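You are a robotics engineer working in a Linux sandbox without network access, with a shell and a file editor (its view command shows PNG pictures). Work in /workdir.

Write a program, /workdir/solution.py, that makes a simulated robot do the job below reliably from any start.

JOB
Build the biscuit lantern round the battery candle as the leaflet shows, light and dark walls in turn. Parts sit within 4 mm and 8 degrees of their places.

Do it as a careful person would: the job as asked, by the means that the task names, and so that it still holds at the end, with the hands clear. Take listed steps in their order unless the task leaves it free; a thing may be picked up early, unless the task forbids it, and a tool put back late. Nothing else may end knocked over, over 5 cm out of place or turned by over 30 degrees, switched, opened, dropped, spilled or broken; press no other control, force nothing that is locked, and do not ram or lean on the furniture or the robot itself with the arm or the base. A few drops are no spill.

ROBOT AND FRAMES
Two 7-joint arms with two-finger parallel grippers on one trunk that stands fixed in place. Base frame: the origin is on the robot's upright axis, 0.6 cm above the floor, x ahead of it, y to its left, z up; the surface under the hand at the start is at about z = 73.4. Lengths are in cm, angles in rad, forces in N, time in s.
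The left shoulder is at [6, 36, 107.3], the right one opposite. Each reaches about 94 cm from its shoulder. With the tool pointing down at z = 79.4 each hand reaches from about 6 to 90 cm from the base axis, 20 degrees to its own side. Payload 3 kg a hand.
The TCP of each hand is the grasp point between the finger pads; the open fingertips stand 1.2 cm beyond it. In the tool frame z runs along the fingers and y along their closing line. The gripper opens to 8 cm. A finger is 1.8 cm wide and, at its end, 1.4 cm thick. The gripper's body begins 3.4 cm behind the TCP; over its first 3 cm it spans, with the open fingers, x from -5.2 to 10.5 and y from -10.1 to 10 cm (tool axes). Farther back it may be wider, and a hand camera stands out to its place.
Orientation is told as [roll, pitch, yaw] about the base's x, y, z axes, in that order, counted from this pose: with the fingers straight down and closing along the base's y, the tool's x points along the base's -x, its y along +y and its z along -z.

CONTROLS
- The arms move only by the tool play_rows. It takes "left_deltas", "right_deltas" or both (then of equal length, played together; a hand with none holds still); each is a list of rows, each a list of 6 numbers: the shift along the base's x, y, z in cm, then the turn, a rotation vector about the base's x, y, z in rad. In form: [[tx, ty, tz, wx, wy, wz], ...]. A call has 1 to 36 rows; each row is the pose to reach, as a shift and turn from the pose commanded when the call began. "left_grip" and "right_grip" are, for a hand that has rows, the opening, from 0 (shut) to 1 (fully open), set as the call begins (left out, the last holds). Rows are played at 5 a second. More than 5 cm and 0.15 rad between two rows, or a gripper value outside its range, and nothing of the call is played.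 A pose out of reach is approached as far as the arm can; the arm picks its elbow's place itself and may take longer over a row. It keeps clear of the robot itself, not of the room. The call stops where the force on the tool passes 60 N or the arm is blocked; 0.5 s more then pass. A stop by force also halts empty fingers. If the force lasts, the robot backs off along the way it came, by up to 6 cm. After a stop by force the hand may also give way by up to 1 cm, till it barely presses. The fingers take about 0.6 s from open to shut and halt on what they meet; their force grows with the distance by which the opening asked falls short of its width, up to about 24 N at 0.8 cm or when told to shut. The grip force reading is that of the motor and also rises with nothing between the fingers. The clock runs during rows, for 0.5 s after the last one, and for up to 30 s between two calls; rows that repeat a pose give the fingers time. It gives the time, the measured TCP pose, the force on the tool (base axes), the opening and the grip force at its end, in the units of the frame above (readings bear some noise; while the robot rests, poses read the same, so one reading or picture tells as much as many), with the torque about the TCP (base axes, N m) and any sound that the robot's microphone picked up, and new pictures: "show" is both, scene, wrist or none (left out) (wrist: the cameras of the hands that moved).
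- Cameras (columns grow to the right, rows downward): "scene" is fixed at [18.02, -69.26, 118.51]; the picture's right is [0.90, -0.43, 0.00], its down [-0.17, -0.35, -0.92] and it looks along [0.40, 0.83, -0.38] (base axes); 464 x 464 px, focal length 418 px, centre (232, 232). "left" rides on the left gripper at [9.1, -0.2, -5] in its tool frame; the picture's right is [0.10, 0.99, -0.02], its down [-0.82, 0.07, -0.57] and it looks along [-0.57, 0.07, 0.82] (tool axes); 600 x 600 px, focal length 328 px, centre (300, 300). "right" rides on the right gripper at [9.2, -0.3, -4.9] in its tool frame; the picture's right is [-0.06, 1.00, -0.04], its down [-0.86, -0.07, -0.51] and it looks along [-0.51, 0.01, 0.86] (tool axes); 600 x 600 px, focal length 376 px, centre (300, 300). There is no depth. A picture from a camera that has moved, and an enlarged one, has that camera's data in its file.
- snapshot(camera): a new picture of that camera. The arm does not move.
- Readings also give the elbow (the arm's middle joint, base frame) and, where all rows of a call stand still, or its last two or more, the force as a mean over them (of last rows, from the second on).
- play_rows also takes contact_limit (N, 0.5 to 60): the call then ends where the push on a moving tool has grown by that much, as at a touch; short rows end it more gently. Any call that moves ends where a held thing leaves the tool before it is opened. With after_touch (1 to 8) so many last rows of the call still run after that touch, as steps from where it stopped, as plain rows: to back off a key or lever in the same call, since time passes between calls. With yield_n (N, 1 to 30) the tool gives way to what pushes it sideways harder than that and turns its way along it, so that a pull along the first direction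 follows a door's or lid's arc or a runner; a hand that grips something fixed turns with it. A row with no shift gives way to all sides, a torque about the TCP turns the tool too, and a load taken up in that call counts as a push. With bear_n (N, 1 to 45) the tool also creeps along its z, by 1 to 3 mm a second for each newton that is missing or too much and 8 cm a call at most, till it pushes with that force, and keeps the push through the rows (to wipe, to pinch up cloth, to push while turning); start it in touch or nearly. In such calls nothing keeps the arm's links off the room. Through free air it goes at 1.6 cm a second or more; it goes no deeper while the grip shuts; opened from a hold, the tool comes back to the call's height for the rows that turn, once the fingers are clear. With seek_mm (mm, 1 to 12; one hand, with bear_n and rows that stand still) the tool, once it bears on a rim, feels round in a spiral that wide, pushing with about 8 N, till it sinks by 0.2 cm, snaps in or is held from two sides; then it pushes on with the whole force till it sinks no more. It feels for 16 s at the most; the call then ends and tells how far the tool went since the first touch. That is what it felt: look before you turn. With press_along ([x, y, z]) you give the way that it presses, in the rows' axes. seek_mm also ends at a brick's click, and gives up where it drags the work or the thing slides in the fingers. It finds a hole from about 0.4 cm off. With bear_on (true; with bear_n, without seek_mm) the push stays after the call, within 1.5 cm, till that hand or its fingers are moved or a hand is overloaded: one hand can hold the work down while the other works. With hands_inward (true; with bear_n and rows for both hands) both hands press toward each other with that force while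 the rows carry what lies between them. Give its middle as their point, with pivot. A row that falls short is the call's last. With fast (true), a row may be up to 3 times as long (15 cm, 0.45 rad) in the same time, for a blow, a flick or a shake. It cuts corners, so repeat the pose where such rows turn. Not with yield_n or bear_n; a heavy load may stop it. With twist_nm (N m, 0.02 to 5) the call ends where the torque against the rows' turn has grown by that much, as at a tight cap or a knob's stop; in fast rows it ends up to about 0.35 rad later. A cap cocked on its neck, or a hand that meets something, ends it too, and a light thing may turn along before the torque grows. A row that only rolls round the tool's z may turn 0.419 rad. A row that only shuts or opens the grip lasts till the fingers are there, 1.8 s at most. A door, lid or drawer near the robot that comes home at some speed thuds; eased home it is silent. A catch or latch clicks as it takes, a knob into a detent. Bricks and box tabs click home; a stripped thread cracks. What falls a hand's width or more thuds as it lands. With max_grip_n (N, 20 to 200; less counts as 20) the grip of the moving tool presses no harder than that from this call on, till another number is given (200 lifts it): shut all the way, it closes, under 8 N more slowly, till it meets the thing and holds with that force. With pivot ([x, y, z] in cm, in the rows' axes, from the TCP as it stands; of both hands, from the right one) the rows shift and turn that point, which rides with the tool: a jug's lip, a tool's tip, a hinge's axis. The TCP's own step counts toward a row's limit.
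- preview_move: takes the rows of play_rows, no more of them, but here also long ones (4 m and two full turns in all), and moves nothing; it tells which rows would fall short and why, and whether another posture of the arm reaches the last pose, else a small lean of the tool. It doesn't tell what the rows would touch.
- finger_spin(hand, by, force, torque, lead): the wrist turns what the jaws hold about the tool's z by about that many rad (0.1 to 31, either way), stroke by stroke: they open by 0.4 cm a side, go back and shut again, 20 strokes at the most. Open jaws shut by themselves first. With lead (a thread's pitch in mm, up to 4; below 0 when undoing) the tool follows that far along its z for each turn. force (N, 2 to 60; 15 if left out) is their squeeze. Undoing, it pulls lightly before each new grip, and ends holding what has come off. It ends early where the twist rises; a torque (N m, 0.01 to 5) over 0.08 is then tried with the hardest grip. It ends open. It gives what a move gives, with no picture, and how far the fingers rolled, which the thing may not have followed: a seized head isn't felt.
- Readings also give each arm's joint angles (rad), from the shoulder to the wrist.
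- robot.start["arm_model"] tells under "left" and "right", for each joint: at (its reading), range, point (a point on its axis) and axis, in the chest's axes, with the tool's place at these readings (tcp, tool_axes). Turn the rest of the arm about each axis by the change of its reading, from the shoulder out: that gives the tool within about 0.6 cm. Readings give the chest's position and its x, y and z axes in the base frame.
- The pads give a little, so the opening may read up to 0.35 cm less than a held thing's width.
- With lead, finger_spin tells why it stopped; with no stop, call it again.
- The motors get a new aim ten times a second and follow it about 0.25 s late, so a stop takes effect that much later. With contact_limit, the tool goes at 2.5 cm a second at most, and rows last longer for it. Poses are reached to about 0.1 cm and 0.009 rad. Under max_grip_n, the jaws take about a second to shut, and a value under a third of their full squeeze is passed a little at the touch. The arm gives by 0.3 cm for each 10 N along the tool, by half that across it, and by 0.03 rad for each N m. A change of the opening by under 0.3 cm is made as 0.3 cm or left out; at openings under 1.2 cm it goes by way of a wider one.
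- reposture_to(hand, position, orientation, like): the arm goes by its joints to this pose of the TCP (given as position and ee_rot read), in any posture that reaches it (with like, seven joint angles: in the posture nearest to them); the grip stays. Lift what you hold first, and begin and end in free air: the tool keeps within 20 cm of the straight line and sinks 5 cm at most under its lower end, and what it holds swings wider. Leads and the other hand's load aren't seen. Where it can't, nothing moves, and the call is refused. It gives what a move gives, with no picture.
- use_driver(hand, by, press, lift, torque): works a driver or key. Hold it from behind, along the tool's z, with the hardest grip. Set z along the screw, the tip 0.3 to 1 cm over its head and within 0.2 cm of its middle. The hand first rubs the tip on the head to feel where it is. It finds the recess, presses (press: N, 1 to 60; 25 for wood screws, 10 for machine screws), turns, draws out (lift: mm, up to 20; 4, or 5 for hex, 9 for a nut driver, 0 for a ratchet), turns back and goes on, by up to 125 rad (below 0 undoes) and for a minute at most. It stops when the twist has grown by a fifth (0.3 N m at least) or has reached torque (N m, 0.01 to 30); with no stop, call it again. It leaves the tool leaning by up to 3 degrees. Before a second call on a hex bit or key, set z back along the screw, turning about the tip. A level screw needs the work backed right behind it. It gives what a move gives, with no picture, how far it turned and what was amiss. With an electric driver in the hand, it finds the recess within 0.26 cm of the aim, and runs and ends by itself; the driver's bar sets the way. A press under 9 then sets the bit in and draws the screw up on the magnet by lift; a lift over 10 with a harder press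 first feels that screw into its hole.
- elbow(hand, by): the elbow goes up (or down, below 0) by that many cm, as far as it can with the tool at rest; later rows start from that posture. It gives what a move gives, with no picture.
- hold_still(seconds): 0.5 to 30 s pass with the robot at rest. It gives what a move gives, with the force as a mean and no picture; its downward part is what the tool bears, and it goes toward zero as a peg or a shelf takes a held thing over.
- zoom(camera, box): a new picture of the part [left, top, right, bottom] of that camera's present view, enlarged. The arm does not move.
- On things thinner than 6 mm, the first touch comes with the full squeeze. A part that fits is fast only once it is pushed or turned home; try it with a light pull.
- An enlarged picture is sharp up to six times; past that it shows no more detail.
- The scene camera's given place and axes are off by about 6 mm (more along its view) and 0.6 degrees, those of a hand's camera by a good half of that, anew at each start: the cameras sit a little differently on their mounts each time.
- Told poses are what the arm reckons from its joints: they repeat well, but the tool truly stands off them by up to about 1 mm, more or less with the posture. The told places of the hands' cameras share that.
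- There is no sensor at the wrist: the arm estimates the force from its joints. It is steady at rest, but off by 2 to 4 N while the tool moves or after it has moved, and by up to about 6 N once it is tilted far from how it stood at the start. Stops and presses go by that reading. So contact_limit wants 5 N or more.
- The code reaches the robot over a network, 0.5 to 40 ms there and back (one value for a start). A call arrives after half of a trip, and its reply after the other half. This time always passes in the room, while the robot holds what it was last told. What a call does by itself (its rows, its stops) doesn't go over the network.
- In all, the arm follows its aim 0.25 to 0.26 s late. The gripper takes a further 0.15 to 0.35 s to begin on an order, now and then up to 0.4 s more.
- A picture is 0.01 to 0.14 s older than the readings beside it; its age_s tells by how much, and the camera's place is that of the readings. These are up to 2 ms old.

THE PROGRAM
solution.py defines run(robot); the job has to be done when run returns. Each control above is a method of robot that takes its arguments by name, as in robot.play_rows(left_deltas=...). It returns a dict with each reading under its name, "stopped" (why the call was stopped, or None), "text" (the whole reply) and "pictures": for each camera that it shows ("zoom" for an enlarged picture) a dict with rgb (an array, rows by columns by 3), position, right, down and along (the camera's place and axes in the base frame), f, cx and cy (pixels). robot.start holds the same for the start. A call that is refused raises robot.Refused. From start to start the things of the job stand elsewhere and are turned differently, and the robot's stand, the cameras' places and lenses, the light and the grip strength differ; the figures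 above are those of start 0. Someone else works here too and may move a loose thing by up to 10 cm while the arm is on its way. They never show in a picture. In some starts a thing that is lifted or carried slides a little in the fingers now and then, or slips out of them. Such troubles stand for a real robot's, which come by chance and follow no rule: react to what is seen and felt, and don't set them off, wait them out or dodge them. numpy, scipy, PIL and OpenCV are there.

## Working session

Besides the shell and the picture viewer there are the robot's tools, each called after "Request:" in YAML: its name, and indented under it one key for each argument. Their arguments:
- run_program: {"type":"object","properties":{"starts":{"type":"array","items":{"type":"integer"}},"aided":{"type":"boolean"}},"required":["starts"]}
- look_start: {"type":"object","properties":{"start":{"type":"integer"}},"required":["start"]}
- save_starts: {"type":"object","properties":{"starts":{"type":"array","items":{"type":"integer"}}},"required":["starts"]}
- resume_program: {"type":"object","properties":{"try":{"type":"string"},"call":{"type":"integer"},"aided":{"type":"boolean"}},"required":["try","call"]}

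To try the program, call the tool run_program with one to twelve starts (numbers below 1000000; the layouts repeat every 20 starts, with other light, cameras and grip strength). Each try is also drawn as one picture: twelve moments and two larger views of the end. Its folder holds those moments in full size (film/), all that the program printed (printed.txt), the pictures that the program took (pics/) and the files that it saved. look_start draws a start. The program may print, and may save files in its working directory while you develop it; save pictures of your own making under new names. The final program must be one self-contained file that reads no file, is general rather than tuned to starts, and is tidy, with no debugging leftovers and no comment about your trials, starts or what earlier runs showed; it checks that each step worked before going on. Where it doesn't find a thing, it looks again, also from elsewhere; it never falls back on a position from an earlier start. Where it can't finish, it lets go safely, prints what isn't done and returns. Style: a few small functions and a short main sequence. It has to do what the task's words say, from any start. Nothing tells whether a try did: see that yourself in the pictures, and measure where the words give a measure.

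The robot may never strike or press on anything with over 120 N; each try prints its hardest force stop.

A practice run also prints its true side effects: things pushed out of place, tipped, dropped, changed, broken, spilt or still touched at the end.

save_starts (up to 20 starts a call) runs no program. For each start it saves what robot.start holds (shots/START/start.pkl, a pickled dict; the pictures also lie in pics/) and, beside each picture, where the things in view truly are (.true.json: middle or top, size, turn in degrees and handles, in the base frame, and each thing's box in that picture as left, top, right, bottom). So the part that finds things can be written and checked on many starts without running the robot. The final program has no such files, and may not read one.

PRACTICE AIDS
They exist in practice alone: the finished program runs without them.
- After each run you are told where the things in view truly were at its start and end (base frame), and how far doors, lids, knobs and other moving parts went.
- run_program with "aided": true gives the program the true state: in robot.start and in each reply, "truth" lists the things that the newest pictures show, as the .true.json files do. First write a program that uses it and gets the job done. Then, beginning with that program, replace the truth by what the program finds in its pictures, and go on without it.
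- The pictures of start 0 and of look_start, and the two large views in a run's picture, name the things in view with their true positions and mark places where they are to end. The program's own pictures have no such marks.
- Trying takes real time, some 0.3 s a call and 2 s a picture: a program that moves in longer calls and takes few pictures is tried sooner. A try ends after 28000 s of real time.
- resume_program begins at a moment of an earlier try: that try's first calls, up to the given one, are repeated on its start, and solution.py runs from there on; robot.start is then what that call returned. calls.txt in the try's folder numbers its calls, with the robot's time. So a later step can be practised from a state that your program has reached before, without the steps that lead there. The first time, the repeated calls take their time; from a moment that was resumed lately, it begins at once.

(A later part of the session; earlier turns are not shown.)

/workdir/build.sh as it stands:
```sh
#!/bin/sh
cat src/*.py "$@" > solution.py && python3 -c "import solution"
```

Request:
run_program:
  starts: [800,803,808,814,812,815,805,801,809,817]

```text
start 800: the program ran to its end; ended at 1275 s after 850 calls; force stops 0; side effects: none; picture: runs/025_start800/film.png
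truly, at the start (base frame, cm): battery candle middle [51.1, -8.3, 76.4], turned 148.0 degrees; star wall middle [61.9, 33.8, 79.0], turned -96.0 degrees; arch wall middle [55.2, 32.8, 79.0], turned -93.0 degrees; star wall middle [70.6, 23.1, 79.0], turned -93.0 degrees; arch wall middle [52.6, 22.8, 79.0], turned 103.0 degrees; star wall middle [69.7, 34.0, 79.0], turned 82.0 degrees; arch wall middle [60.7, 21.3, 79.0], turned -75.0 degrees; lantern roof middle [69.7, -15.9, 77.9], turned -80.0 degrees; large ring biscuit middle [47.8, 8.9, 75.3], turned 8.0 degrees; small ring biscuit middle [42.5, -19.7, 74.9], turned -103.0 degrees; meringue dome middle [77.4, 0.8, 75.7], turned 79.0 degrees; crescent topper middle [46.1, -17.2, 77.7], turned 38.0 degrees; cookie pack middle [52.2, -31.3, 75.2], turned -82.0 degrees; cookie pack middle [68.5, -31.1, 75.2], turned -93.0 degrees; cookie pack middle [57.6, -41.8, 75.2], turned -87.0 degrees; cookie pack middle [45.9, -40.9, 75.2], turned -89.0 degrees
truly, at the end (base frame, cm): battery candle middle [64.3, 7.3, 78.3], turned -165.0 degrees; star wall middle [66.5, 3.1, 80.9], turned -152.0 degrees; arch wall middle [61.7, 3.3, 80.9], turned -33.0 degrees; star wall middle [59.5, 7.5, 80.9], turned -92.0 degrees; arch wall middle [62.1, 11.5, 80.9], turned -153.0 degrees; star wall middle [66.9, 11.3, 80.9], turned -33.0 degrees; arch wall middle [69.1, 7.1, 80.9], turned -93.0 degrees; lantern roof middle [64.3, 7.3, 87.9], turned -33.0 degrees; large ring biscuit middle [64.3, 7.4, 86.7], turned -6.0 degrees; small ring biscuit middle [64.3, 7.3, 88.0], turned -105.0 degrees; meringue dome middle [64.4, 7.3, 89.7], turned 169.0 degrees; crescent topper middle [64.3, 7.3, 91.9], turned 88.0 degrees; cookie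 pack middle [45.9, -40.9, 75.2], turned -89.0 degrees; brown carton left bottom flap middle [43.7, -56.2, 74.5], turned to 0.0 degrees (shut 90.0, open 0.0); cookie pack middle [57.6, -41.8, 75.2], turned -87.0 degrees; cookie pack middle [52.2, -31.3, 75.2], turned -82.0 degrees
truly, parts that move: brown carton left bottom flap turns from 90 (shut) to 0 (open) degrees: 0 at the start, 0 to 0 on the way, 0 at the end; brown carton left wall turns from 90 (shut) to 0 (open) degrees: 2 at the start, 2 to 2 on the way, 2 at the end
Trouble: the crescent does not sit right
Trouble: the crescent has slipped out of the fingers
The lantern is built.

start 803: the program ran to its end; ended at 1185 s after 801 calls; force stops 0; side effects: none; picture: runs/025_start803/film.png
truly, at the start (base frame, cm): battery candle middle [38.3, 35.5, 77.3], turned -114.0 degrees; star wall middle [43.0, 40.4, 79.9], turned 101.0 degrees; arch wall middle [44.3, 33.2, 79.9], turned -96.0 degrees; star wall middle [53.2, 40.7, 79.9], turned 96.0 degrees; arch wall middle [51.6, 31.4, 79.9], turned -100.0 degrees; star wall middle [63.0, 41.1, 79.9], turned 102.0 degrees; arch wall middle [59.2, 33.3, 79.9], turned 95.0 degrees; lantern roof middle [70.0, -7.4, 78.9], turned 63.0 degrees; large ring biscuit middle [71.5, 17.9, 76.2], turned 153.0 degrees; small ring biscuit middle [40.6, 2.4, 76.2], turned 42.0 degrees; meringue dome middle [45.2, 3.0, 76.7], turned 99.0 degrees; crescent topper middle [47.3, -8.9, 78.6], turned -103.0 degrees; lantern base middle [58.4, 16.3, 77.1], turned -84.0 degrees; wooden parts board middle [56.4, 16.0, 75.7], turned -84.0 degrees; folded teal t-shirt middle [52.5, 65.0, 77.3], turned -82.0 degrees; folded teal t-shirt middle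 [53.2, 64.3, 75.3], turned -85.0 degrees
truly, at the end (base frame, cm): battery candle middle [58.5, 16.2, 79.2], turned 21.0 degrees; star wall middle [61.2, 12.3, 81.8], turned -144.0 degrees; arch wall middle [55.6, 20.0, 81.8], turned -144.0 degrees; star wall middle [53.7, 15.7, 81.8], turned 96.0 degrees; arch wall middle [63.1, 16.7, 81.8], turned 96.0 degrees; star wall middle [60.3, 20.6, 81.8], turned 156.0 degrees; arch wall middle [56.4, 11.8, 81.8], turned 155.0 degrees; lantern roof middle [58.3, 16.2, 88.8], turned 36.0 degrees; large ring biscuit middle [58.4, 16.2, 87.5], turned -91.0 degrees; small ring biscuit middle [58.3, 16.1, 88.8], turned 27.0 degrees; meringue dome middle [58.3, 16.1, 90.6], turned 141.0 degrees; crescent topper middle [58.3, 16.2, 92.7], turned 96.0 degrees; cookie pack middle [49.4, -35.2, 76.3], turned -88.0 degrees; brown carton left bottom flap middle [50.9, -48.4, 75.4], turned to 0.0 degrees (shut 90.0, open 0.0); brown carton front bottom flap middle [50.9, -52.0, 74.8], turned to 0.0 degrees (shut 90.0, open 0.0); brown carton left wall middle [59.4, -47.5, 75.4], turned to 2.0 degrees (shut 90.0, open 0.0)
truly, parts that move: brown carton left bottom flap turns from 90 (shut) to 0 (open) degrees: 0 at the start, 0 to 0 on the way, 0 at the end; brown carton left wall turns from 90 (shut) to 0 (open) degrees: 2 at the start, 2 to 2 on the way, 2 at the end; brown carton front bottom flap turns from 90 (shut) to 0 (open) degrees: 0 at the start, 0 to 0 on the way, 0 at the end; brown carton left top flap turns from 90 (shut) to 0 (open) degrees: 0 at the start, 0 to 0 on the way, 0 at the end; brown carton front top flap turns from 90 (shut) to 0 (open) degrees: 0 at the start, 0 to 0 on the way, 0 at the end
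Trouble: the left arm stopped: stopped in row 4 (left hand): the held thing left the tool; the commanded pose is now the measured one
The lantern is built.

start 808: the program ran to its end; ended at 2148 s after 1288 calls; force stops 0; side effects: none; picture: runs/025_start808/film.png
truly, at the start (base frame, cm): battery candle middle [85.4, 26.1, 77.0], turned 62.0 degrees; star wall middle [61.4, 33.4, 79.6], turned -105.0 degrees; arch wall middle [69.9, 29.3, 79.6], turned -81.0 degrees; star wall middle [72.7, 40.3, 79.6], turned -84.0 degrees; arch wall middle [77.0, 33.1, 79.6], turned 81.0 degrees; star wall middle [79.0, 40.3, 79.6], turned 91.0 degrees; arch wall middle [65.2, 39.7, 79.6], turned -86.0 degrees; lantern roof middle [76.3, -3.0, 78.5], turned 146.0 degrees; large ring biscuit middle [55.7, 29.5, 76.0], turned -175.0 degrees; small ring biscuit middle [64.0, -9.5, 76.0], turned 118.0 degrees; meringue dome middle [59.3, 39.3, 76.4], turned 84.0 degrees; crescent topper middle [60.4, -7.4, 78.3], turned 90.0 degrees; cookie pack middle [65.0, -21.6, 76.0], turned -87.0 degrees; lantern base middle [74.1, 16.0, 76.8], turned -89.0 degrees; wooden parts board middle [72.2, 16.0, 75.4], turned -89.0 degrees; cookie pack middle [80.8, -21.8, 77.0], turned -160.0 degrees
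truly, at the end (base frame, cm): battery candle middle [74.2, 16.0, 78.9], turned 61.0 degrees; star wall middle [69.5, 16.0, 81.4], turned 90.0 degrees; arch wall middle [78.9, 16.0, 81.4], turned -90.0 degrees; star wall middle [76.5, 12.0, 81.4], turned 30.0 degrees; arch wall middle [71.9, 20.0, 81.4], turned 30.0 degrees; star wall middle [76.5, 20.1, 81.4], turned -30.0 degrees; arch wall middle [71.9, 12.0, 81.4], turned -30.0 degrees; lantern roof middle [74.2, 16.0, 88.2], turned 151.0 degrees; large ring biscuit middle [74.1, 16.0, 87.0], turned -180.0 degrees; small ring biscuit middle [74.2, 16.0, 88.2], turned 72.0 degrees; meringue dome middle [74.2, 16.0, 89.9], turned 100.0 degrees; crescent topper middle [83.9, 48.8, 75.5], turned -42.0 degrees; cookie pack middle [59.4, -34.6, 76.0], turned -90.0 degrees; brown carton left bottom flap middle [61.0, -47.8, 75.2], turned to 0.0 degrees (shut 90.0, open 0.0); brown carton front bottom flap middle [60.7, -51.3, 74.5], turned to 0.0 degrees (shut 90.0, open 0.0); brown carton left wall middle [69.5, -47.6, 75.2], turned to 2.0 degrees (shut 90.0, open 0.0)
truly, parts that move: brown carton left bottom flap turns from 90 (shut) to 0 (open) degrees: 0 at the start, 0 to 0 on the way, 0 at the end; brown carton front bottom flap turns from 90 (shut) to 0 (open) degrees: 0 at the start, 0 to 0 on the way, 0 at the end; brown carton left wall turns from 90 (shut) to 0 (open) degrees: 2 at the start, 2 to 2 on the way, 2 at the end
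Trouble: the roof is not where it was seen
Trouble: the roof is not where it was seen
Trouble: the roof is not where it was seen
Trouble: the roof is not where it was seen
Trouble: the roof is not where it was seen
Trouble: the roof is not where it was seen
Trouble: the roof is not where it was seen
Trouble: the roof is not where it was seen
Trouble: the crescent is not where it was seen
Trouble: the crescent cannot be gripped where it is
Trouble: the crescent cannot be gripped where it is
Trouble: the crescent cannot be gripped where it is
Not done: crescent.

start 814: the program ran to its end; ended at 2628 s after 1618 calls; force stops 0; side effects: none; picture: runs/025_start814/film.png
truly, at the start (base frame, cm): battery candle middle [48.5, 19.1, 74.7], turned 68.0 degrees; star wall middle [56.6, 27.0, 78.2], turned 92.0 degrees; arch wall middle [66.1, 37.3, 78.2], turned 84.0 degrees; star wall middle [72.7, 30.3, 78.2], turned 97.0 degrees; arch wall middle [55.3, 36.8, 78.2], turned 98.0 degrees; star wall middle [69.4, 37.3, 78.2], turned 114.0 degrees; arch wall middle [65.4, 29.5, 78.2], turned 97.0 degrees; lantern roof middle [80.0, -5.9, 77.2], turned -47.0 degrees; large ring biscuit middle [59.9, 1.8, 74.8], turned 92.0 degrees; small ring biscuit middle [56.0, 11.2, 74.8], turned -139.0 degrees; meringue dome middle [49.8, 11.7, 74.1], turned -64.0 degrees; crescent topper middle [57.2, -12.8, 77.0], turned -139.0 degrees; lantern base middle [69.4, 14.8, 75.6], turned -83.0 degrees; wooden parts board middle [67.5, 14.6, 74.3], turned -83.0 degrees; cookie pack middle [64.0, -24.8, 75.9], turned 35.0 degrees; folded teal t-shirt middle [63.4, 63.5, 76.0], turned -82.0 degrees
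truly, at the end (base frame, cm): battery candle middle [69.4, 14.8, 77.5], turned -7.0 degrees; star wall middle [72.0, 11.3, 80.0], turned -144.0 degrees; arch wall middle [67.6, 10.8, 80.0], turned -24.0 degrees; star wall middle [71.1, 19.0, 80.0], turned 157.0 degrees; arch wall middle [73.8, 15.4, 80.0], turned 97.0 degrees; star wall middle [65.0, 14.4, 80.0], turned 97.0 degrees; arch wall middle [66.7, 18.4, 80.0], turned -144.0 degrees; lantern roof middle [69.4, 14.8, 86.5], turned -22.0 degrees; large ring biscuit middle [69.4, 14.8, 85.3], turned 149.0 degrees; small ring biscuit middle [69.4, 14.8, 86.5], turned -130.0 degrees; meringue dome middle [69.4, 14.8, 88.1], turned -64.0 degrees; crescent topper middle [69.5, 14.8, 90.1], turned -83.0 degrees; cookie pack middle [58.8, -35.7, 77.5], turned -70.0 degrees; brown carton left bottom flap middle [57.1, -52.7, 74.1], turned to 0.0 degrees (shut 90.0, open 0.0); brown carton front bottom flap middle [58.0, -56.2, 73.4], turned to 0.0 degrees (shut 90.0, open 0.0); brown carton left wall middle [65.0, -49.7, 74.1], turned to 2.0 degrees (shut 90.0, open 0.0)
truly, parts that move: brown carton left bottom flap turns from 90 (shut) to 0 (open) degrees: 0 at the start, 0 to 0 on the way, 0 at the end; brown carton left wall turns from 90 (shut) to 0 (open) degrees: 2 at the start, 2 to 2 on the way, 2 at the end; brown carton front bottom flap turns from 90 (shut) to 0 (open) degrees: 0 at the start, 0 to 0 on the way, 0 at the end
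Trouble: the right arm stopped: it fell short
Trouble: the roof does not go into its seat
Trouble: the roof has moved
Trouble: the right arm stopped: it fell short
Trouble: the left arm stopped: stopped in row 5 (left hand): the held thing left the tool; the commanded pose is now the measured one
Trouble: the roof is not where it was seen
Trouble: the roof is not where it was seen
Trouble: the roof is not where it was seen
Trouble: the roof is not where it was seen
Trouble: the roof is not where it was seen
Trouble: the roof is not where it was seen
Trouble: the roof is not where it was seen
Trouble: the left arm stopped: stopped in row 8 (left hand): the held thing left the tool; the commanded pose is now the measured one
The lantern is built.

start 812: the program ran to its end; ended at 1702 s after 1058 calls; force stops 0; side effects: none; picture: runs/025_start812/film.png
truly, at the start (base frame, cm): battery candle middle [52.8, 1.5, 77.7], turned 114.0 degrees; star wall middle [61.3, 34.2, 80.3], turned -82.0 degrees; arch wall middle [51.8, 35.5, 80.3], turned -87.0 degrees; star wall middle [58.2, 27.1, 80.3], turned -81.0 degrees; arch wall middle [52.2, 26.8, 80.3], turned 93.0 degrees; star wall middle [66.2, 36.8, 80.3], turned 93.0 degrees; arch wall middle [68.2, 27.6, 80.3], turned 93.0 degrees; lantern roof middle [75.2, -14.0, 79.2], turned -12.0 degrees; large ring biscuit middle [60.5, -18.6, 76.6], turned 61.0 degrees; small ring biscuit middle [57.7, -6.8, 76.6], turned -18.0 degrees; meringue dome middle [48.2, -4.9, 77.0], turned -109.0 degrees; crescent topper middle [49.7, -17.5, 79.0], turned 16.0 degrees; folded teal t-shirt middle [60.5, 60.1, 77.7], turned -86.0 degrees; folded teal t-shirt middle [61.1, 59.5, 75.7], turned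 -88.0 degrees; cookie pack middle [56.4, -26.9, 79.1], turned -101.0 degrees; lantern base middle [63.5, 11.2, 77.4], turned -87.0 degrees
truly, at the end (base frame, cm): star wall middle [66.1, 7.1, 82.2], turned 33.0 degrees; arch wall middle [61.4, 6.9, 82.2], turned -27.0 degrees; star wall middle [58.8, 10.9, 82.2], turned -87.0 degrees; arch wall middle [68.3, 11.3, 82.2], turned 93.0 degrees; star wall middle [65.7, 15.4, 82.2], turned 153.0 degrees; arch wall middle [61.0, 15.2, 82.2], turned -147.0 degrees; lantern roof middle [63.5, 11.2, 89.2], turned 94.0 degrees; large ring biscuit middle [63.6, 11.1, 88.0], turned 77.0 degrees; small ring biscuit middle [63.5, 11.2, 89.3], turned -19.0 degrees; meringue dome middle [63.5, 11.2, 91.0], turned -138.0 degrees; crescent topper middle [50.1, -21.1, 76.0], turned 13.0 degrees; cookie pack middle [50.9, -39.8, 76.6], turned -84.0 degrees; brown carton left bottom flap middle [47.4, -54.5, 75.8], turned to 0.0 degrees (shut 90.0, open 0.0); brown carton front bottom flap middle [47.5, -58.1, 75.1], turned to 0.0 degrees (shut 90.0, open 0.0); brown carton left wall middle [55.8, -53.4, 75.8], turned to 2.0 degrees (shut 90.0, open 0.0); cookie pack middle [56.4, -26.9, 79.1], turned -101.0 degrees
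truly, parts that move: brown carton left wall turns from 90 (shut) to 0 (open) degrees: 2 at the start, 2 to 2 on the way, 2 at the end; brown carton left bottom flap turns from 90 (shut) to 0 (open) degrees: 0 at the start, 0 to 0 on the way, 0 at the end; brown carton front bottom flap turns from 90 (shut) to 0 (open) degrees: 0 at the start, 0 to 0 on the way, 0 at the end
Trouble: injected
Trouble: the crescent cannot be gripped where it is
Trouble: the crescent cannot be gripped where it is
Trouble: the crescent cannot be gripped where it is
Trouble: the crescent cannot be gripped where it is
Trouble: the crescent cannot be gripped where it is
Trouble: the crescent cannot be gripped where it is
Trouble: the crescent cannot be gripped where it is
Trouble: the crescent cannot be gripped where it is
Trouble: the crescent cannot be gripped where it is
Trouble: the crescent cannot be gripped where it is
Trouble: the crescent cannot be gripped where it is
Not done: crescent.

start 815: the program ran to its end; ended at 1272 s after 848 calls; force stops 0; side effects: none; picture: runs/025_start815/film.png
truly, at the start (base frame, cm): battery candle middle [63.7, 20.0, 76.2], turned 76.0 degrees; star wall middle [75.0, 12.4, 78.8], turned -92.0 degrees; arch wall middle [68.9, 20.5, 78.8], turned 80.0 degrees; star wall middle [65.5, 10.8, 78.8], turned 93.0 degrees; arch wall middle [59.6, 21.6, 78.8], turned 88.0 degrees; star wall middle [74.0, 21.6, 78.8], turned 89.0 degrees; arch wall middle [56.9, 14.4, 78.8], turned -82.0 degrees; lantern roof middle [74.1, -19.8, 77.8], turned -170.0 degrees; large ring biscuit middle [54.5, 2.8, 75.2], turned 9.0 degrees; small ring biscuit middle [55.4, -13.6, 75.2], turned -146.0 degrees; meringue dome middle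 [48.0, -20.7, 75.0], turned -166.0 degrees; crescent topper middle [53.2, -30.3, 77.5], turned -47.0 degrees; lantern base middle [69.1, -3.2, 76.0], turned -92.0 degrees; wooden parts board middle [67.1, -3.1, 74.6], turned -92.0 degrees; folded teal t-shirt middle [70.3, 45.8, 76.3], turned -91.0 degrees; folded teal t-shirt middle [70.9, 45.1, 74.3], turned -93.0 degrees
truly, at the end (base frame, cm): 
Trouble: injected
The lantern is built.

start 805: the program ran to its end; ended at 2078 s after 1282 calls; force stops 0; side effects: lantern moon on the floor; picture: runs/025_start805/film.png
truly, at the start (base frame, cm): battery candle middle [45.9, -0.1, 75.5], turned -83.0 degrees; star wall middle [55.4, 23.2, 78.7], turned 104.0 degrees; arch wall middle [63.2, 24.6, 78.7], turned 100.0 degrees; star wall middle [72.5, 15.4, 78.7], turned -93.0 degrees; arch wall middle [63.2, 14.6, 78.7], turned 103.0 degrees; star wall middle [74.3, 23.4, 78.7], turned 89.0 degrees; arch wall middle [57.2, 16.3, 78.7], turned -93.0 degrees; lantern roof middle [71.3, -18.3, 77.7], turned -86.0 degrees; large ring biscuit middle [55.6, -29.3, 75.0], turned 58.0 degrees; small ring biscuit middle [47.2, -11.6, 75.1], turned 99.0 degrees; meringue dome middle [50.8, 26.3, 75.6], turned -88.0 degrees; crescent topper middle [49.3, -25.9, 77.4], turned 60.0 degrees; cookie pack middle [55.7, -37.5, 78.0], turned -99.0 degrees; folded teal t-shirt middle [68.7, 49.3, 76.3], turned -92.0 degrees; folded teal t-shirt middle [69.3, 48.5, 74.3], turned -95.0 degrees; cookie pack middle [71.6, -38.9, 75.1], turned -123.0 degrees
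truly, at the end (base frame, cm): star wall middle [68.9, 4.1, 80.5], turned 148.0 degrees; arch wall middle [70.9, 0.1, 80.5], turned 87.0 degrees; star wall middle [61.7, 0.5, 80.5], turned -93.0 degrees; arch wall middle [64.3, 4.4, 80.5], turned -152.0 degrees; star wall middle [68.4, -3.9, 80.5], turned -153.0 degrees; arch wall middle [63.8, -3.6, 80.5], turned -33.0 degrees; lantern roof middle [66.3, 0.3, 87.2], turned -93.0 degrees; large ring biscuit middle [66.3, 0.4, 86.0], turned -87.0 degrees; small ring biscuit middle [66.3, 0.3, 87.3], turned 97.0 degrees; meringue dome middle [66.3, 0.3, 88.9], turned -178.0 degrees; crescent topper middle [21.6, 45.5, -0.3], turned 116.0 degrees; cookie pack middle [55.7, -37.5, 78.0], turned -99.0 degrees; cookie pack middle [48.0, -48.9, 75.1], turned -86.0 degrees; cookie pack middle [61.1, -48.5, 75.1], turned -95.0 degrees; brown carton left bottom flap middle [48.3, -62.3, 74.4], turned to 0.0 degrees (shut 90.0, open 0.0); brown carton front bottom flap middle [47.7, -65.8, 73.7], turned to 0.0 degrees (shut 90.0, open 0.0)
truly, parts that move: brown carton left bottom flap turns from 90 (shut) to 0 (open) degrees: 0 at the start, 0 to 0 on the way, 0 at the end; brown carton front bottom flap turns from 90 (shut) to 0 (open) degrees: 0 at the start, 0 to 0 on the way, 0 at the end
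Trouble: the dome has moved
Trouble: the roof is not where it was seen
Trouble: the roof is not where it was seen
Trouble: the roof is not where it was seen
Trouble: the crescent cannot be gripped where it is
Trouble: the crescent cannot be gripped where it is
Trouble: the crescent is not where it was seen
Trouble: the crescent cannot be gripped where it is
Trouble: no crescent was found
Trouble: no crescent was found
Trouble: the crescent cannot be gripped where it is
Trouble: no crescent was found
Trouble: no crescent was found
Not done: crescent.

start 801: the program ran to its end; ended at 895 s after 596 calls; force stops 0; side effects: none; picture: runs/025_start801/film.png
truly, at the start (base frame, cm): battery candle middle [79.8, 9.3, 77.7], turned -36.0 degrees; star wall middle [59.9, 33.1, 80.3], turned 85.0 degrees; arch wall middle [66.7, 43.7, 80.3], turned 85.0 degrees; star wall middle [63.7, 37.2, 80.3], turned 80.0 degrees; arch wall middle [55.3, 41.1, 80.3], turned 107.0 degrees; star wall middle [70.2, 44.2, 80.3], turned 81.0 degrees; arch wall middle [73.5, 35.8, 80.3], turned 94.0 degrees; lantern roof middle [79.9, -3.2, 79.2], turned -10.0 degrees; large ring biscuit middle [64.8, 1.9, 76.6], turned 51.0 degrees; small ring biscuit middle [52.5, 9.4, 76.6], turned 43.0 degrees; meringue dome middle [51.4, 15.8, 77.1], turned -40.0 degrees; crescent topper middle [54.9, -9.5, 79.0], turned -3.0 degrees; cookie pack middle [62.3, -18.0, 76.7], turned -96.0 degrees; lantern base middle [69.0, 19.4, 77.4], turned -86.0 degrees; wooden parts board middle [67.0, 19.3, 76.1], turned -86.0 degrees; folded teal t-shirt middle [65.5, 68.3, 77.7], turned -85.0 degrees
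truly, at the end (base frame, cm): battery candle middle [69.0, 19.3, 79.6], turned -7.0 degrees; star wall middle [71.7, 15.3, 82.2], turned 33.0 degrees; arch wall middle [66.9, 15.1, 82.2], turned -27.0 degrees; star wall middle [71.2, 23.6, 82.2], turned -27.0 degrees; arch wall middle [66.4, 23.3, 82.2], turned -147.0 degrees; star wall middle [64.3, 19.1, 82.2], turned 94.0 degrees; arch wall middle [73.8, 19.7, 82.2], turned 93.0 degrees; lantern roof middle [69.0, 19.4, 89.2], turned 34.0 degrees; large ring biscuit middle [69.0, 19.4, 87.9], turned 93.0 degrees; small ring biscuit middle [69.0, 19.4, 89.2], turned 73.0 degrees; meringue dome middle [68.9, 19.4, 90.9], turned -26.0 degrees; crescent topper middle [69.0, 19.5, 93.1], turned -87.0 degrees; brown carton back bottom flap middle [51.2, -56.9, 76.1], turned to 0.0 degrees (shut 90.0, open 0.0); brown carton front bottom flap middle [57.6, -43.3, 75.2], turned to 0.0 degrees (shut 90.0, open 0.0); cookie pack middle [55.3, -28.8, 77.3], turned -23.0 degrees; brown carton left bottom flap middle [59.4, -40.3, 75.8], turned to 0.0 degrees (shut 90.0, open 0.0)
truly, parts that move: brown carton back bottom flap turns from 90 (shut) to 0 (open) degrees: 0 at the start, 0 to 0 on the way, 0 at the end; brown carton front bottom flap turns from 90 (shut) to 0 (open) degrees: 0 at the start, 0 to 0 on the way, 0 at the end; brown carton left bottom flap turns from 90 (shut) to 0 (open) degrees: 0 at the start, 0 to 0 on the way, 0 at the end
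The lantern is built.

start 809: the program ran to its end; ended at 1133 s after 742 calls; force stops 0; side effects: none; picture: runs/025_start809/film.png
truly, at the start (base frame, cm): battery candle middle [79.3, 9.7, 77.3], turned 106.0 degrees; star wall middle [64.1, 28.4, 79.8], turned 74.0 degrees; arch wall middle [55.9, 28.5, 79.8], turned 66.0 degrees; star wall middle [62.5, 18.6, 79.8], turned 95.0 degrees; arch wall middle [56.9, 18.6, 79.8], turned 84.0 degrees; star wall middle [70.4, 26.0, 79.8], turned 77.0 degrees; arch wall middle [70.0, 17.1, 79.8], turned 93.0 degrees; lantern roof middle [69.7, -20.5, 78.8], turned -104.0 degrees; large ring biscuit middle [49.7, 10.3, 76.3], turned 169.0 degrees; small ring biscuit middle [45.4, -9.7, 76.3], turned -138.0 degrees; meringue dome middle [80.5, 1.0, 76.3], turned 93.0 degrees; crescent topper middle [47.6, -22.3, 78.5], turned -102.0 degrees; cookie pack middle [65.6, -36.4, 78.9], turned -89.0 degrees; cookie pack middle [46.2, -34.5, 76.4], turned -106.0 degrees; lantern base middle [65.0, 2.4, 77.1], turned -96.0 degrees; wooden parts board middle [63.2, 2.6, 75.8], turned -96.0 degrees
truly, at the end (base frame, cm): battery candle middle [65.0, 2.3, 79.1], turned 20.0 degrees; star wall middle [67.7, 5.9, 81.6], turned -36.0 degrees; arch wall middle [62.4, -1.4, 81.6], turned -36.0 degrees; star wall middle [60.5, 2.8, 81.6], turned 84.0 degrees; arch wall middle [63.2, 6.5, 81.6], turned -156.0 degrees; star wall middle [66.8, -1.8, 81.6], turned 24.0 degrees; arch wall middle [69.5, 1.9, 81.6], turned 84.0 degrees; lantern roof middle [65.0, 2.3, 88.2], turned -96.0 degrees; large ring biscuit middle [65.0, 2.3, 87.0], turned 159.0 degrees; small ring biscuit middle [65.0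, 2.4, 88.2], turned -139.0 degrees; meringue dome middle [65.0, 2.3, 89.9], turned 97.0 degrees; crescent topper middle [65.0, 2.2, 91.9], turned -96.0 degrees; cookie pack middle [45.3, -43.2, 76.4], turned -104.0 degrees; cookie pack middle [46.2, -34.5, 76.4], turned -106.0 degrees; cookie pack middle [56.8, -47.7, 76.4], turned -93.0 degrees; brown carton left bottom flap middle [43.9, -59.1, 75.6], turned to 0.0 degrees (shut 90.0, open 0.0)
truly, parts that move: brown carton left bottom flap turns from 90 (shut) to 0 (open) degrees: 0 at the start, 0 to 0 on the way, 0 at the end
Trouble: the roof has moved
The lantern is built.

start 817: the program ran to its end; ended at 1300 s after 844 calls; force stops 0; side effects: none; picture: runs/025_start817/film.png
truly, at the start (base frame, cm): battery candle middle [58.8, 11.3, 77.9], turned 25.0 degrees; star wall middle [67.2, 11.6, 80.5], turned -95.0 degrees; arch wall middle [73.9, 20.6, 80.5], turned 72.0 degrees; star wall middle [84.4, 7.9, 80.5], turned 72.0 degrees; arch wall middle [75.1, 10.8, 80.5], turned 85.0 degrees; star wall middle [82.0, 20.0, 80.5], turned 94.0 degrees; arch wall middle [69.6, 19.2, 80.5], turned -110.0 degrees; lantern roof middle [82.8, -22.5, 79.4], turned -36.0 degrees; large ring biscuit middle [87.1, -12.7, 76.8], turned -156.0 degrees; small ring biscuit middle [71.6, -24.8, 76.8], turned 12.0 degrees; meringue dome middle [71.8, 7.2, 77.2], turned -44.0 degrees; crescent topper middle [60.5, -29.2, 79.1], turned -31.0 degrees; cookie pack middle [61.0, -43.7, 76.8], turned -82.0 degrees; cookie pack middle [57.1, -52.9, 76.8], turned -92.0 degrees; cookie pack middle [77.6, -44.7, 76.8], turned -121.0 degrees; folded teal t-shirt middle [80.2, 43.4, 77.9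], turned -94.0 degrees
truly, at the end (base frame, cm): battery candle middle [76.1, -5.5, 79.8], turned 56.0 degrees; star wall middle [78.0, -9.8, 82.4], turned -155.0 degrees; arch wall middle [80.8, -5.9, 82.4], turned 85.0 degrees; star wall middle [78.8, -1.5, 82.4], turned 144.0 degrees; arch wall middle [74.1, -1.1, 82.4], turned -155.0 degrees; star wall middle [71.3, -5.0, 82.4], turned 85.0 degrees; arch wall middle [73.3, -9.3, 82.4], turned 145.0 degrees; lantern roof middle [76.0, -5.4, 89.4], turned -35.0 degrees; large ring biscuit middle [76.0, -5.5, 88.1], turned -161.0 degrees; small ring biscuit middle [76.0, -5.4, 89.4], turned 42.0 degrees; meringue dome middle [76.0, -5.5, 91.2], turned 44.0 degrees; crescent topper middle [76.0, -5.5, 93.3], turned 85.0 degrees; cookie pack middle [57.1, -52.9, 76.8], turned -92.0 degrees; cookie pack middle [61.0, -43.7, 76.8], turned -82.0 degrees; brown carton left bottom flap middle [55.7, -67.3, 76.0], turned to 0.0 degrees (shut 90.0, open 0.0); cookie pack middle [69.0, -54.0, 76.8], turned -97.0 degrees
truly, parts that move: brown carton left bottom flap turns from 90 (shut) to 0 (open) degrees: 0 at the start, 0 to 0 on the way, 0 at the end
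Trouble: the star wall does not sit right
The lantern is built.
```

```bash
cd /workdir; grep -n "" runs/025_start805/log.txt | sed -n '/SEATED small/,$p' | grep -v "plan crescent None\|feel" | cut -c1-210 | head -90
```

```text
379:1094.2 c707 SEATED small ring [-0.08 0.03 0.03 | 0.1 0.3 -0.1]
380:1096.6 c708 plan dome cost 1.03 left [53.3  28.06 75.8  -0.01  0.    0.    1.52] [66.35  0.27 89.03 -0.   -0.    0.   -0.05] 0.6s
381:1117.5 c718 scan#216 10850
382:1125.2 c722    fit#217 dome q0.86 col0.79 n1 [-0.02 0.01 -0.02 | 0.6 0.1 -0.4] 
383:1125.2 c722    fit#218 dome q0.63 col0.70 n6 [-0.02 0.13 -0.61 | 14.4 -1.1 3.2] 
384:1125.2 c722 plan dome cost 1.03 left [53.28 28.08 75.81  0.    0.01 -0.    1.51] [66.35  0.27 89.06 -0.   -0.    0.   -0.05] 0.5s
385:1136.9 c725   play left {'contact_limit': 9} miss [-0.05 -0.01 -0.00 | -0.2 -0.1 -0.0] gap 4.38 0.1 F [ 0.8 -0.4  0.8] 
386:1136.9 c726    fit#219 dome q0.87 col0.58 n1 [-0.01 -0.04 -0.02 | -0.1 -0.1 -0.0] 
387:1136.9 c726    fit#220 dome q0.87 col0.64 n1 [0.01 0.03 -0.01 | 0.0 -0.0 -0.0] 
388:1139.8 c727   play left {'contact_limit': 9} miss [-0.02 -0.03 0.02 | -0.2 -0.1 -0.0] gap 4.38 0.0 F [ 0.6 -1.5  1.8] 
392:1163.0 c748 PINCH 3.39 3.3 1.9 True 23s
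393:1169.4 c752    fit#221 roof q0.80 col0.23 n1 [0.03 -0.04 -0.00 | -0.0 -0.1 0.2] 
394:1169.4 c752    fit#222 roof q0.81 col0.30 n1 [-0.06 0.06 0.01 | -0.1 0.0 -0.1] 
395:1169.4 c752    fit#223 base q0.80 col0.17 n1 [-0.01 -0.00 0.01 | -0.0 0.0 0.1] 
396:1169.4 c752    fit#224 roof q0.81 col0.29 n1 [0.01 0.00 -0.01 | 0.0 -0.1 -0.0] 
397:1169.4 c752    fit#225 dome q0.89 col0.63 n1 [0.04 0.01 -0.04 | 0.1 1.1 -0.0] 
398:1169.4 c752   slip [-0.04 0.01 0.04 | -0.1 1.1 0.0]
399:1171.9 c755    fit#226 roof q0.83 col0.25 n1 [0.06 -0.09 -0.01 | -0.0 -0.1 0.1] 
400:1171.9 c755    fit#227 roof q0.84 col0.25 n1 [-0.04 0.12 0.01 | 0.0 0.0 -0.1] 
401:1171.9 c755    fit#228 base q0.79 col0.19 n1 [0.02 0.03 0.00 | 0.0 -0.0 -0.2] 
402:1171.9 c755    fit#229 roof q0.84 col0.25 n1 [-0.02 -0.03 -0.00 | -0.0 -0.0 0.2] 
403:1171.9 c755    fit#230 dome q0.90 col0.63 n1 [-0.02 0.00 0.01 | -0.0 -0.0 -0.0] 
404:1171.9 c755   slip [0.02 0.00 -0.01 | 0.0 -0.0 0.0]
405:1177.2 c757   play left {'contact_limit': 8} miss [-0.04 0.00 -0.00 | 0.2 0.2 -0.1] gap 3.3 2.0 F [ 0.1 -0.4  0.8] 
406:1177.2 c759    fit#231 roof q0.82 col0.19 n1 [0.05 -0.12 0.00 | -0.0 -0.1 -0.1] 
407:1177.2 c759    fit#232 roof q0.78 col0.17 n1 [-0.06 0.13 0.00 | 0.1 0.0 -0.0] 
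408:1177.2 c759    fit#233 base q0.77 col0.20 n1 [-0.01 0.01 -0.01 | 0.0 -0.0 0.0] 
409:1177.2 c759    fit#234 roof q0.80 col0.17 n1 [0.01 -0.01 0.01 | -0.0 -0.0 -0.0] 
410:1177.2 c759    fit#235 dome q0.95 col0.58 n1 [-0.01 -0.00 0.00 | -0.1 0.1 -0.0] 
411:1177.2 c759   slip [0.01 -0.00 -0.00 | 0.1 0.1 0.0]
412:1181.4 c763    fit#236 roof q0.83 col0.20 n1 [0.05 -0.13 -0.00 | -0.0 0.0 0.0] 
413:1181.4 c763    fit#237 roof q0.82 col0.29 n1 [-0.08 0.14 -0.00 | 0.1 0.1 0.0] 
414:1181.4 c763    fit#238 base q0.77 col0.21 n1 [-0.03 0.01 -0.00 | 0.0 -0.0 0.1] 
415:1181.4 c763    fit#239 roof q0.81 col0.28 n1 [0.03 -0.01 0.00 | -0.0 0.0 -0.1] 
416:1181.4 c763    fit#240 dome q0.96 col0.59 n1 [-0.05 0.02 0.06 | -0.2 0.3 -0.1] 
417:1181.4 c763 SEATED dome [-0.01 -0.05 0.06 | -0.3 -0.2 -0.1]
418:1183.9 c764 plan crescent cost 1.68 left [52.79  8.06 76.13 -0.01 -0.23  0.   -0.05] [66.31  0.32 92.02 -0.96  0.05  0.    1.52] 0.1s
419:1196.5 c770    fit#241 crescent q0.91 col0.78 n1 [-0.03 0.07 0.05 | -0.4 1.4 -0.4] 
420:1196.5 c770 plan crescent cost 1.61 left [52.77  8.14 76.2  -0.03 -0.38  0.   -0.06] [66.31  0.32 92.02  0.78 -0.04  0.   -1.62] 0.1s
421:1206.5 c773   play left {'contact_limit': 9} miss [0.02 -0.01 -0.01 | 0.1 -0.0 -0.1] gap 1.6 0.0 F [-0.7 -0.3  0.9] 
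422:1206.5 c774    fit#242 crescent q0.96 col0.68 n1 [-0.00 0.01 -0.01 | 0.3 -0.2 -0.4] 
423:1206.5 c774    fit#243 crescent q0.92 col0.72 n1 [0.00 -0.00 0.01 | -0.1 0.1 0.2] 
424:1210.2 c775   play left {'contact_limit': 9} miss [0.01 -0.05 -0.03 | 0.1 -0.0 -0.1] gap 1.6 0.0 F [-0.9 -1.2  0.4] 
427:1219.5 c784 PINCH 0.65 0.66 1.7 True 9s
428:1227.2 c788    fit#244 roof q0.77 col0.30 n1 [-0.01 -0.23 0.00 | 0.0 0.0 -0.1] 
429:1227.2 c788    fit#245 roof q0.92 col0.34 n1 [0.02 0.17 0.00 | 0.0 0.0 0.1] 
430:1227.2 c788    fit#246 base q0.81 col0.20 n1 [-0.00 -0.05 -0.01 | 0.0 -0.0 -0.1] 
431:1227.2 c788    fit#247 roof q0.83 col0.34 n1 [0.00 0.05 0.00 | 0.0 0.0 0.1] 
432:1227.2 c788    fit#248 crescent q0.91 col0.68 n1 [-0.04 -0.06 -0.01 | -2.2 0.2 0.4] 
433:1227.2 c788   slip [-0.02 -0.03 -0.01 | 0.3 -2.2 -0.2]
434:1229.6 c791    fit#249 roof q0.54 col0.04 n24 [-0.01 -0.18 -0.00 | 0.0 0.0 -0.1] FAIL
435:1229.6 c791 TROUBLE the roof is not where it was seen
436:1257.4 c798   play left {'contact_limit': 8} miss [-0.06 0.06 -0.02 | 0.0 0.1 0.2] gap 0.66 1.7 F [ 0.6 -0.5  2.1] 
437:1291.4 c823 survey#250 [('cresc', 53.8, 8.0, 75.8, 68), (8,)]  []
438:1291.4 c823 plan crescent cost 1.61 left [52.97  8.53 76.14 -0.23 -0.35  0.   -0.57] [66.31  0.27 92.01  0.78 -0.04  0.   -1.63] 0.1s
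439:1309.0 c829    fit#251 crescent q0.94 col0.80 n1 [-0.03 0.01 0.09 | 1.3 1.7 -0.2] 
440:1309.0 c829 plan crescent cost 1.57 left [52.95  8.54 76.26 -0.21 -0.31  0.   -0.58] [66.31  0.27 92.01  0.78 -0.04  0.   -1.63] 0.1s
441:1342.1 c852   play left {'contact_limit': 9} miss [0.05 0.09 -0.00 | 0.0 0.1 -0.2] gap 1.62 0.1 F [-0.5 -1.1  0.4] 
442:1342.1 c853    fit#252 crescent q0.90 col0.71 n1 [-0.02 0.02 -0.03 | -0.3 -0.1 -0.2] 
443:1342.1 c853    fit#253 crescent q0.92 col0.73 n1 [0.02 -0.02 0.02 | 0.2 0.1 0.1] 
444:1345.8 c854   play left {'contact_limit': 9} miss [0.01 0.06 -0.03 | 0.0 0.1 -0.2] gap 1.62 0.0 F [ 0.5 -0.3  0.5] 
447:1383.0 c885 PINCH 0.65 0.66 2.3 True 37s
448:1390.2 c889    fit#254 roof q0.70 col0.25 n2 [0.02 -0.23 0.00 | 0.0 0.0 -0.1] 
449:1390.2 c889    fit#255 roof q0.90 col0.34 n1 [-0.00 0.23 0.01 | 0.0 0.0 0.1] 
450:1390.2 c889    fit#256 base q0.80 col0.19 n1 [0.02 -0.01 -0.01 | 0.0 -0.0 -0.1] 
451:1390.2 c889    fit#257 roof q0.79 col0.33 n1 [-0.02 0.01 0.01 | 0.0 0.0 0.1] 
452:1390.2 c889    fit#258 crescent q0.97 col0.70 n1 [0.06 -0.05 -0.05 | -1.7 0.3 0.0] 
453:1390.2 c889   slip [-0.05 0.06 0.03 | 0.2 -1.8 0.1]
454:1392.7 c892    fit#259 roof q0.37 col0.02 n24 [-1.42 -0.22 -0.07 | -0.2 -0.3 -0.8] FAIL
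455:1392.7 c892 TROUBLE the roof is not where it was seen
456:1420.7 c899   play left {'contact_limit': 8} miss [-0.05 0.01 0.00 | -0.0 0.1 0.1] gap 0.66 1.8 F [ 0.2 -0.5  0.7] 
457:1446.5 c917 REPOSTURE left [0.339, -0.634, -0.506, 2.597, -0.325, 1.14, 0.058] [-0.209, -0.559, -0.009, 2.611, -0.005, 1.089, -0.218] None
458:1456.8 c925 survey#260 [('cresc', 53.7, 8.0, 75.7, 67), (8,)]  []
459:1456.8 c925 plan crescent cost 1.60 left [52.92  8.55 76.11 -0.22 -0.33  0.   -0.57] [66.32  0.26 92.01  0.78 -0.05  0.   -1.63] 0.1s
460:1472.4 c931    fit#261 crescent q0.93 col0.78 n1 [-0.05 -0.02 -0.10 | 0.0 0.1 0.1] 
461:1472.4 c931 plan crescent cost 1.61 left [52.87  8.53 76.04 -0.22 -0.33  0.   -0.57] [66.32  0.23 92.02  0.78 -0.05  0.   -1.63] 0.1s
462:1500.3 c948   play left {'contact_limit': 9} miss [0.01 -0.07 -0.00 | -0.0 -0.1 0.1] gap 1.6 0.0 F [-0.1 -0.6  1.1] 
463:1500.3 c949    fit#262 crescent q0.93 col0.67 n1 [0.09 -0.04 0.06 | 0.5 0.5 -0.5] 
464:1500.3 c949    fit#263 crescent q0.92 col0.69 n1 [-0.08 0.04 -0.03 | -0.2 -0.1 0.3] 
465:1504.0 c950   play left {'contact_limit': 9} miss [0.00 0.01 -0.03 | -0.0 -0.1 0.1] gap 1.6 0.0 F [ 0.  -0.5  0.7] 
468:1513.5 c959 PINCH 0.65 0.66 1.7 True 10s
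469:1520.6 c963    fit#264 roof q0.82 col0.33 n1 [-0.02 0.08 0.01 | 0.1 0.0 0.1] 
470:1520.6 c963    fit#265 roof q0.93 col0.34 n1 [-0.00 -0.10 -0.00 | 0.0 -0.0 -0.0] 
471:1520.6 c963    fit#266 base q0.84 col0.20 n1 [-0.02 0.00 -0.00 | 0.0 -0.0 0.1] 
472:1520.6 c963    fit#267 roof q0.87 col0.34 n1 [0.02 0.00 0.00 | 0.0 0.0 -0.0] 
473:1520.6 c963    fit#268 crescent q0.88 col0.70 n1 [0.00 -0.14 0.09 | -0.6 0.2 -0.1] 
474:1520.6 c963   slip [-0.03 0.01 -0.16 | 0.0 -0.6 0.2]
475:1523.0 c966    fit#269 roof q0.67 col0.16 n4 [0.01 0.08 0.00 | -0.0 0.0 -0.1] 
476:1523.0 c966    fit#270 roof q0.93 col0.36 n1 [-0.01 -0.05 -0.00 | -0.0 0.0 0.0] 
477:1523.0 c966    fit#271 base q0.83 col0.19 n1 [-0.01 0.03 0.00 | 0.0 -0.0 -0.0] 
```

```bash
cd /workdir && export OMP_NUM_THREADS=1 && ./build.sh && grep -n "" runs/025_start805/log.txt | sed -n '478,$p' | grep -v "plan crescent None\|feel" | cut -c1-190 | head -32; echo; grep -n "plan\|SEATED\|TROUBLE" runs/025_start805/log.txt | sed -n '/SEATED roof/,/SEATED large/p' | cut -c1-190 | uniq -f2 -c; grep -n "FAIL" runs/025_start808/log.txt runs/025_start814/log.txt | cut -c1-150 | head -20; python3 show.py 25:805 244 249 259 269
```

```text
478:1523.0 c966    fit#272 roof q0.78 col0.34 n1 [0.01 -0.03 -0.00 | -0.0 0.0 0.0] 
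479:1523.0 c966    fit#273 crescent q0.95 col0.71 n1 [-0.01 -0.10 -0.01 | -1.4 0.1 0.0] 
480:1523.0 c966   slip [-0.06 -0.00 -0.04 | 0.1 -1.4 0.0]
481:1528.1 c968   play left {'contact_limit': 8} miss [-0.00 -0.00 0.04 | -0.3 0.1 -0.1] gap 0.66 1.8 F [-0.1 -1.4  1.9] 
482:1528.1 c970    fit#274 roof q0.39 col0.00 n24 [-1.45 -0.08 -0.07 | -0.2 -0.3 -0.1] FAIL
483:1528.1 c970 TROUBLE the roof is not where it was seen
484:1567.5 c994 survey#275 [(8,)] MISSING ['crescent']
485:1583.9 c997 SOUND ['heard: thud, thud']
486:1590.8 c1002 survey#276 [(3,)] MISSING ['crescent']
487:1607.9 c1008 survey#277 [('cresc', 60.1, -0.1, 77.1, 25), (3,)]  []
489:1622.6 c1014    fit#278 crescent q0.87 col0.26 n1 [0.07 0.67 0.12 | -9.6 1.7 -2.8] 
500:1622.6 c1014 TROUBLE the crescent cannot be gripped where it is
502:1664.5 c1048 survey#279 [(8,)] MISSING ['crescent']
503:1683.1 c1054 survey#280 [('cresc', 60.4, 1.7, 76.5, 15), (3,)]  []
505:1689.8 c1058    fit#281 crescent q0.70 col0.36 n2 [0.00 0.02 -0.05 | -0.7 -2.5 0.1] 
516:1689.8 c1058 TROUBLE the crescent cannot be gripped where it is
517:1722.3 c1082 survey#282 [('cresc', 65.4, -1.9, 77.4, 0), (8,)]  []
519:1731.6 c1086    fit#283 crescent q0.00 col0.30 n6 [0.00 0.00 0.00 | 0.0 0.0 0.0] FAIL
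520:1731.6 c1086 TROUBLE the crescent is not where it was seen
521:1757.7 c1103 REPOSTURE right [2.019, 0.81, -2.353, 2.58, 0.581, 1.255, -0.712] [-0.209, -0.559, -0.007, 2.609, -0.005, 1.091, -0.213] None
522:1769.1 c1111 survey#284 [(8,)] MISSING ['crescent']
523:1785.6 c1117 survey#285 [('cresc', 60.2, 2.0, 77.1, 24), (3,)]  []
525:1792.5 c1121    fit#286 crescent q0.63 col0.38 n6 [0.09 -0.28 -0.14 | -1.1 0.0 0.7] 
536:1792.5 c1121 TROUBLE the crescent cannot be gripped where it is
537:1823.8 c1145 survey#287 [(8,)] MISSING ['crescent']
538:1846.4 c1153 survey#288 [(3,)] MISSING ['crescent']
539:1866.8 c1161 survey#289 [(3,)] MISSING ['crescent']
540:1866.8 c1161 TROUBLE no crescent was found
541:1904.2 c1185 survey#290 [(8,)] MISSING ['crescent']
542:1904.2 c1185 TROUBLE no crescent was found
543:1943.3 c1209 survey#291 [('cresc', 62.9, -0.8, 77.4, 0), (8,)]  []
545:1952.1 c1213    fit#292 crescent q0.82 col0.25 n3 [-1.19 0.01 -0.35 | -0.3 -10.2 -10.5] 

      1 277: 799.0 c526 SEATED roof [-0.07 0.03 0.03 | 0.2 -0.1 0.0]
      1 278: 801.5 c527 plan large ring cost 2.39 right [ 55.6  -29.37  75.86   0.24  -0.04   0.    -1.42] [65.98  0.05 86.78  0.11 -0.13  0.    0.72] 0.3s
      2 281: 828.6 c541 plan large ring None 0.1s
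      1 283: 828.6 c541 plan large ring cost 3.02 right [ 55.61 -29.36  76.04  -0.56   0.06   0.     1.48] [66.53 -0.15 86.96  0.86  0.43 -0.   -1.11] 0.1s
      2 284: 828.6 c541 plan large ring None 0.1s
      1 286: 828.6 c541 plan large ring cost 2.66 right [ 55.61 -29.36  76.04  -0.56   0.06   0.     1.48] [53.31  8.06 76.17 -0.18 -0.94  0.    2.95] 0.1s
      1 290: 859.6 c556 plan crescent cost 1.94 right [ 49.24 -25.89  78.46   0.15  -0.08   0.     1.05] [52.8   8.04 76.15 -0.06 -1.02  0.    3.08] 0.2s
      1 306: 923.9 c606 SEATED crescent [0.06 -0.05 -0.00 | -0.3 -0.5 0.2]
      1 307: 925.7 c607 plan large ring cost 2.10 right [ 55.61 -29.36  75.79   0.05   0.    -0.    -1.67] [66.    0.08 86.73  0.15 -0.31  0.    0.46] 0.2s
      1 311: 967.1 c624 plan large ring cost 3.02 right [ 55.58 -29.34  76.04  -0.55   0.06   0.     1.48] [66.53 -0.15 86.93  0.86  0.43 -0.   -1.11] 0.1s
      1 343:1021.5 c659 SEATED large ring [0.01 -0.09 0.07 | -0.5 0.1 0.5]
runs/025_start808/log.txt:407: 996.5 c643    fit#237 roof q0.19 col0.05 n24 [-1.16 -0.56 -0.07 | -0.2 -0.2 -0.8] FAIL
runs/025_start808/log.txt:421:1109.9 c703    fit#242 roof q0.19 col0.03 n24 [-0.55 -1.27 0.08 | -0.1 0.1 0.9] FAIL
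runs/025_start808/log.txt:435:1231.8 c769    fit#247 roof q0.19 col0.04 n24 [-0.76 -0.37 -0.01 | 0.1 -0.0 -0.5] FAIL
runs/025_start808/log.txt:449:1345.6 c829    fit#252 roof q0.20 col0.04 n24 [-0.33 -0.21 -0.01 | 0.0 -0.0 0.2] FAIL
runs/025_start808/log.txt:463:1458.0 c889    fit#257 roof q0.20 col0.05 n24 [-1.04 -0.45 -0.06 | -0.2 -0.2 -0.7] FAIL
runs/025_start808/log.txt:478:1611.3 c982    fit#262 roof q0.20 col0.03 n24 [-0.47 -0.38 -0.01 | 0.1 -0.0 -0.1] FAIL
runs/025_start808/log.txt:492:1725.0 c1042    fit#267 roof q0.21 col0.04 n24 [-0.03 0.06 0.00 | 0.0 -0.0 0.9] FAIL
runs/025_start808/log.txt:506:1851.5 c1114    fit#272 roof q0.20 col0.03 n24 [-0.76 -0.39 -0.06 | -0.2 -0.2 -0.2] FAIL
runs/025_start808/log.txt:511:1896.4 c1142    fit#274 crescent q0.00 col0.00 n6 [0.00 0.00 0.00 | 0.0 0.0 0.0] FAIL
runs/025_start814/log.txt:396:1033.0 c659    fit#219 roof q0.09 col0.20 n1 [0.02 0.09 -0.01 | -0.1 0.1 0.3] FAIL
runs/025_start814/log.txt:643:1666.0 c1073    fit#358 roof q0.24 col0.00 n24 [-1.47 -0.02 -0.06 | -0.2 -0.2 -2.5] FAIL
runs/025_start814/log.txt:658:1773.6 c1131    fit#363 roof q0.29 col0.02 n24 [-0.82 -0.09 -0.06 | -0.3 -0.2 -3.1] FAIL
runs/025_start814/log.txt:673:1885.4 c1193    fit#368 roof q0.11 col0.03 n24 [-0.08 -0.11 -0.00 | 0.0 -0.0 -0.1] FAIL
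runs/025_start814/log.txt:688:2017.9 c1269    fit#373 roof q0.30 col0.01 n24 [-0.74 -0.26 0.03 | 0.5 -0.5 4.7] FAIL
runs/025_start814/log.txt:703:2129.7 c1330    fit#378 roof q0.23 col0.00 n24 [0.54 0.34 0.01 | -0.1 0.5 4.4] FAIL
runs/025_start814/log.txt:718:2236.4 c1386    fit#383 roof q0.30 col0.01 n24 [-0.93 -0.11 -0.05 | -0.3 -0.3 -1.1] FAIL
runs/025_start814/log.txt:733:2376.0 c1468    fit#388 roof q0.21 col0.00 n24 [0.17 0.35 0.01 | -0.0 0.0 0.5] FAIL
```

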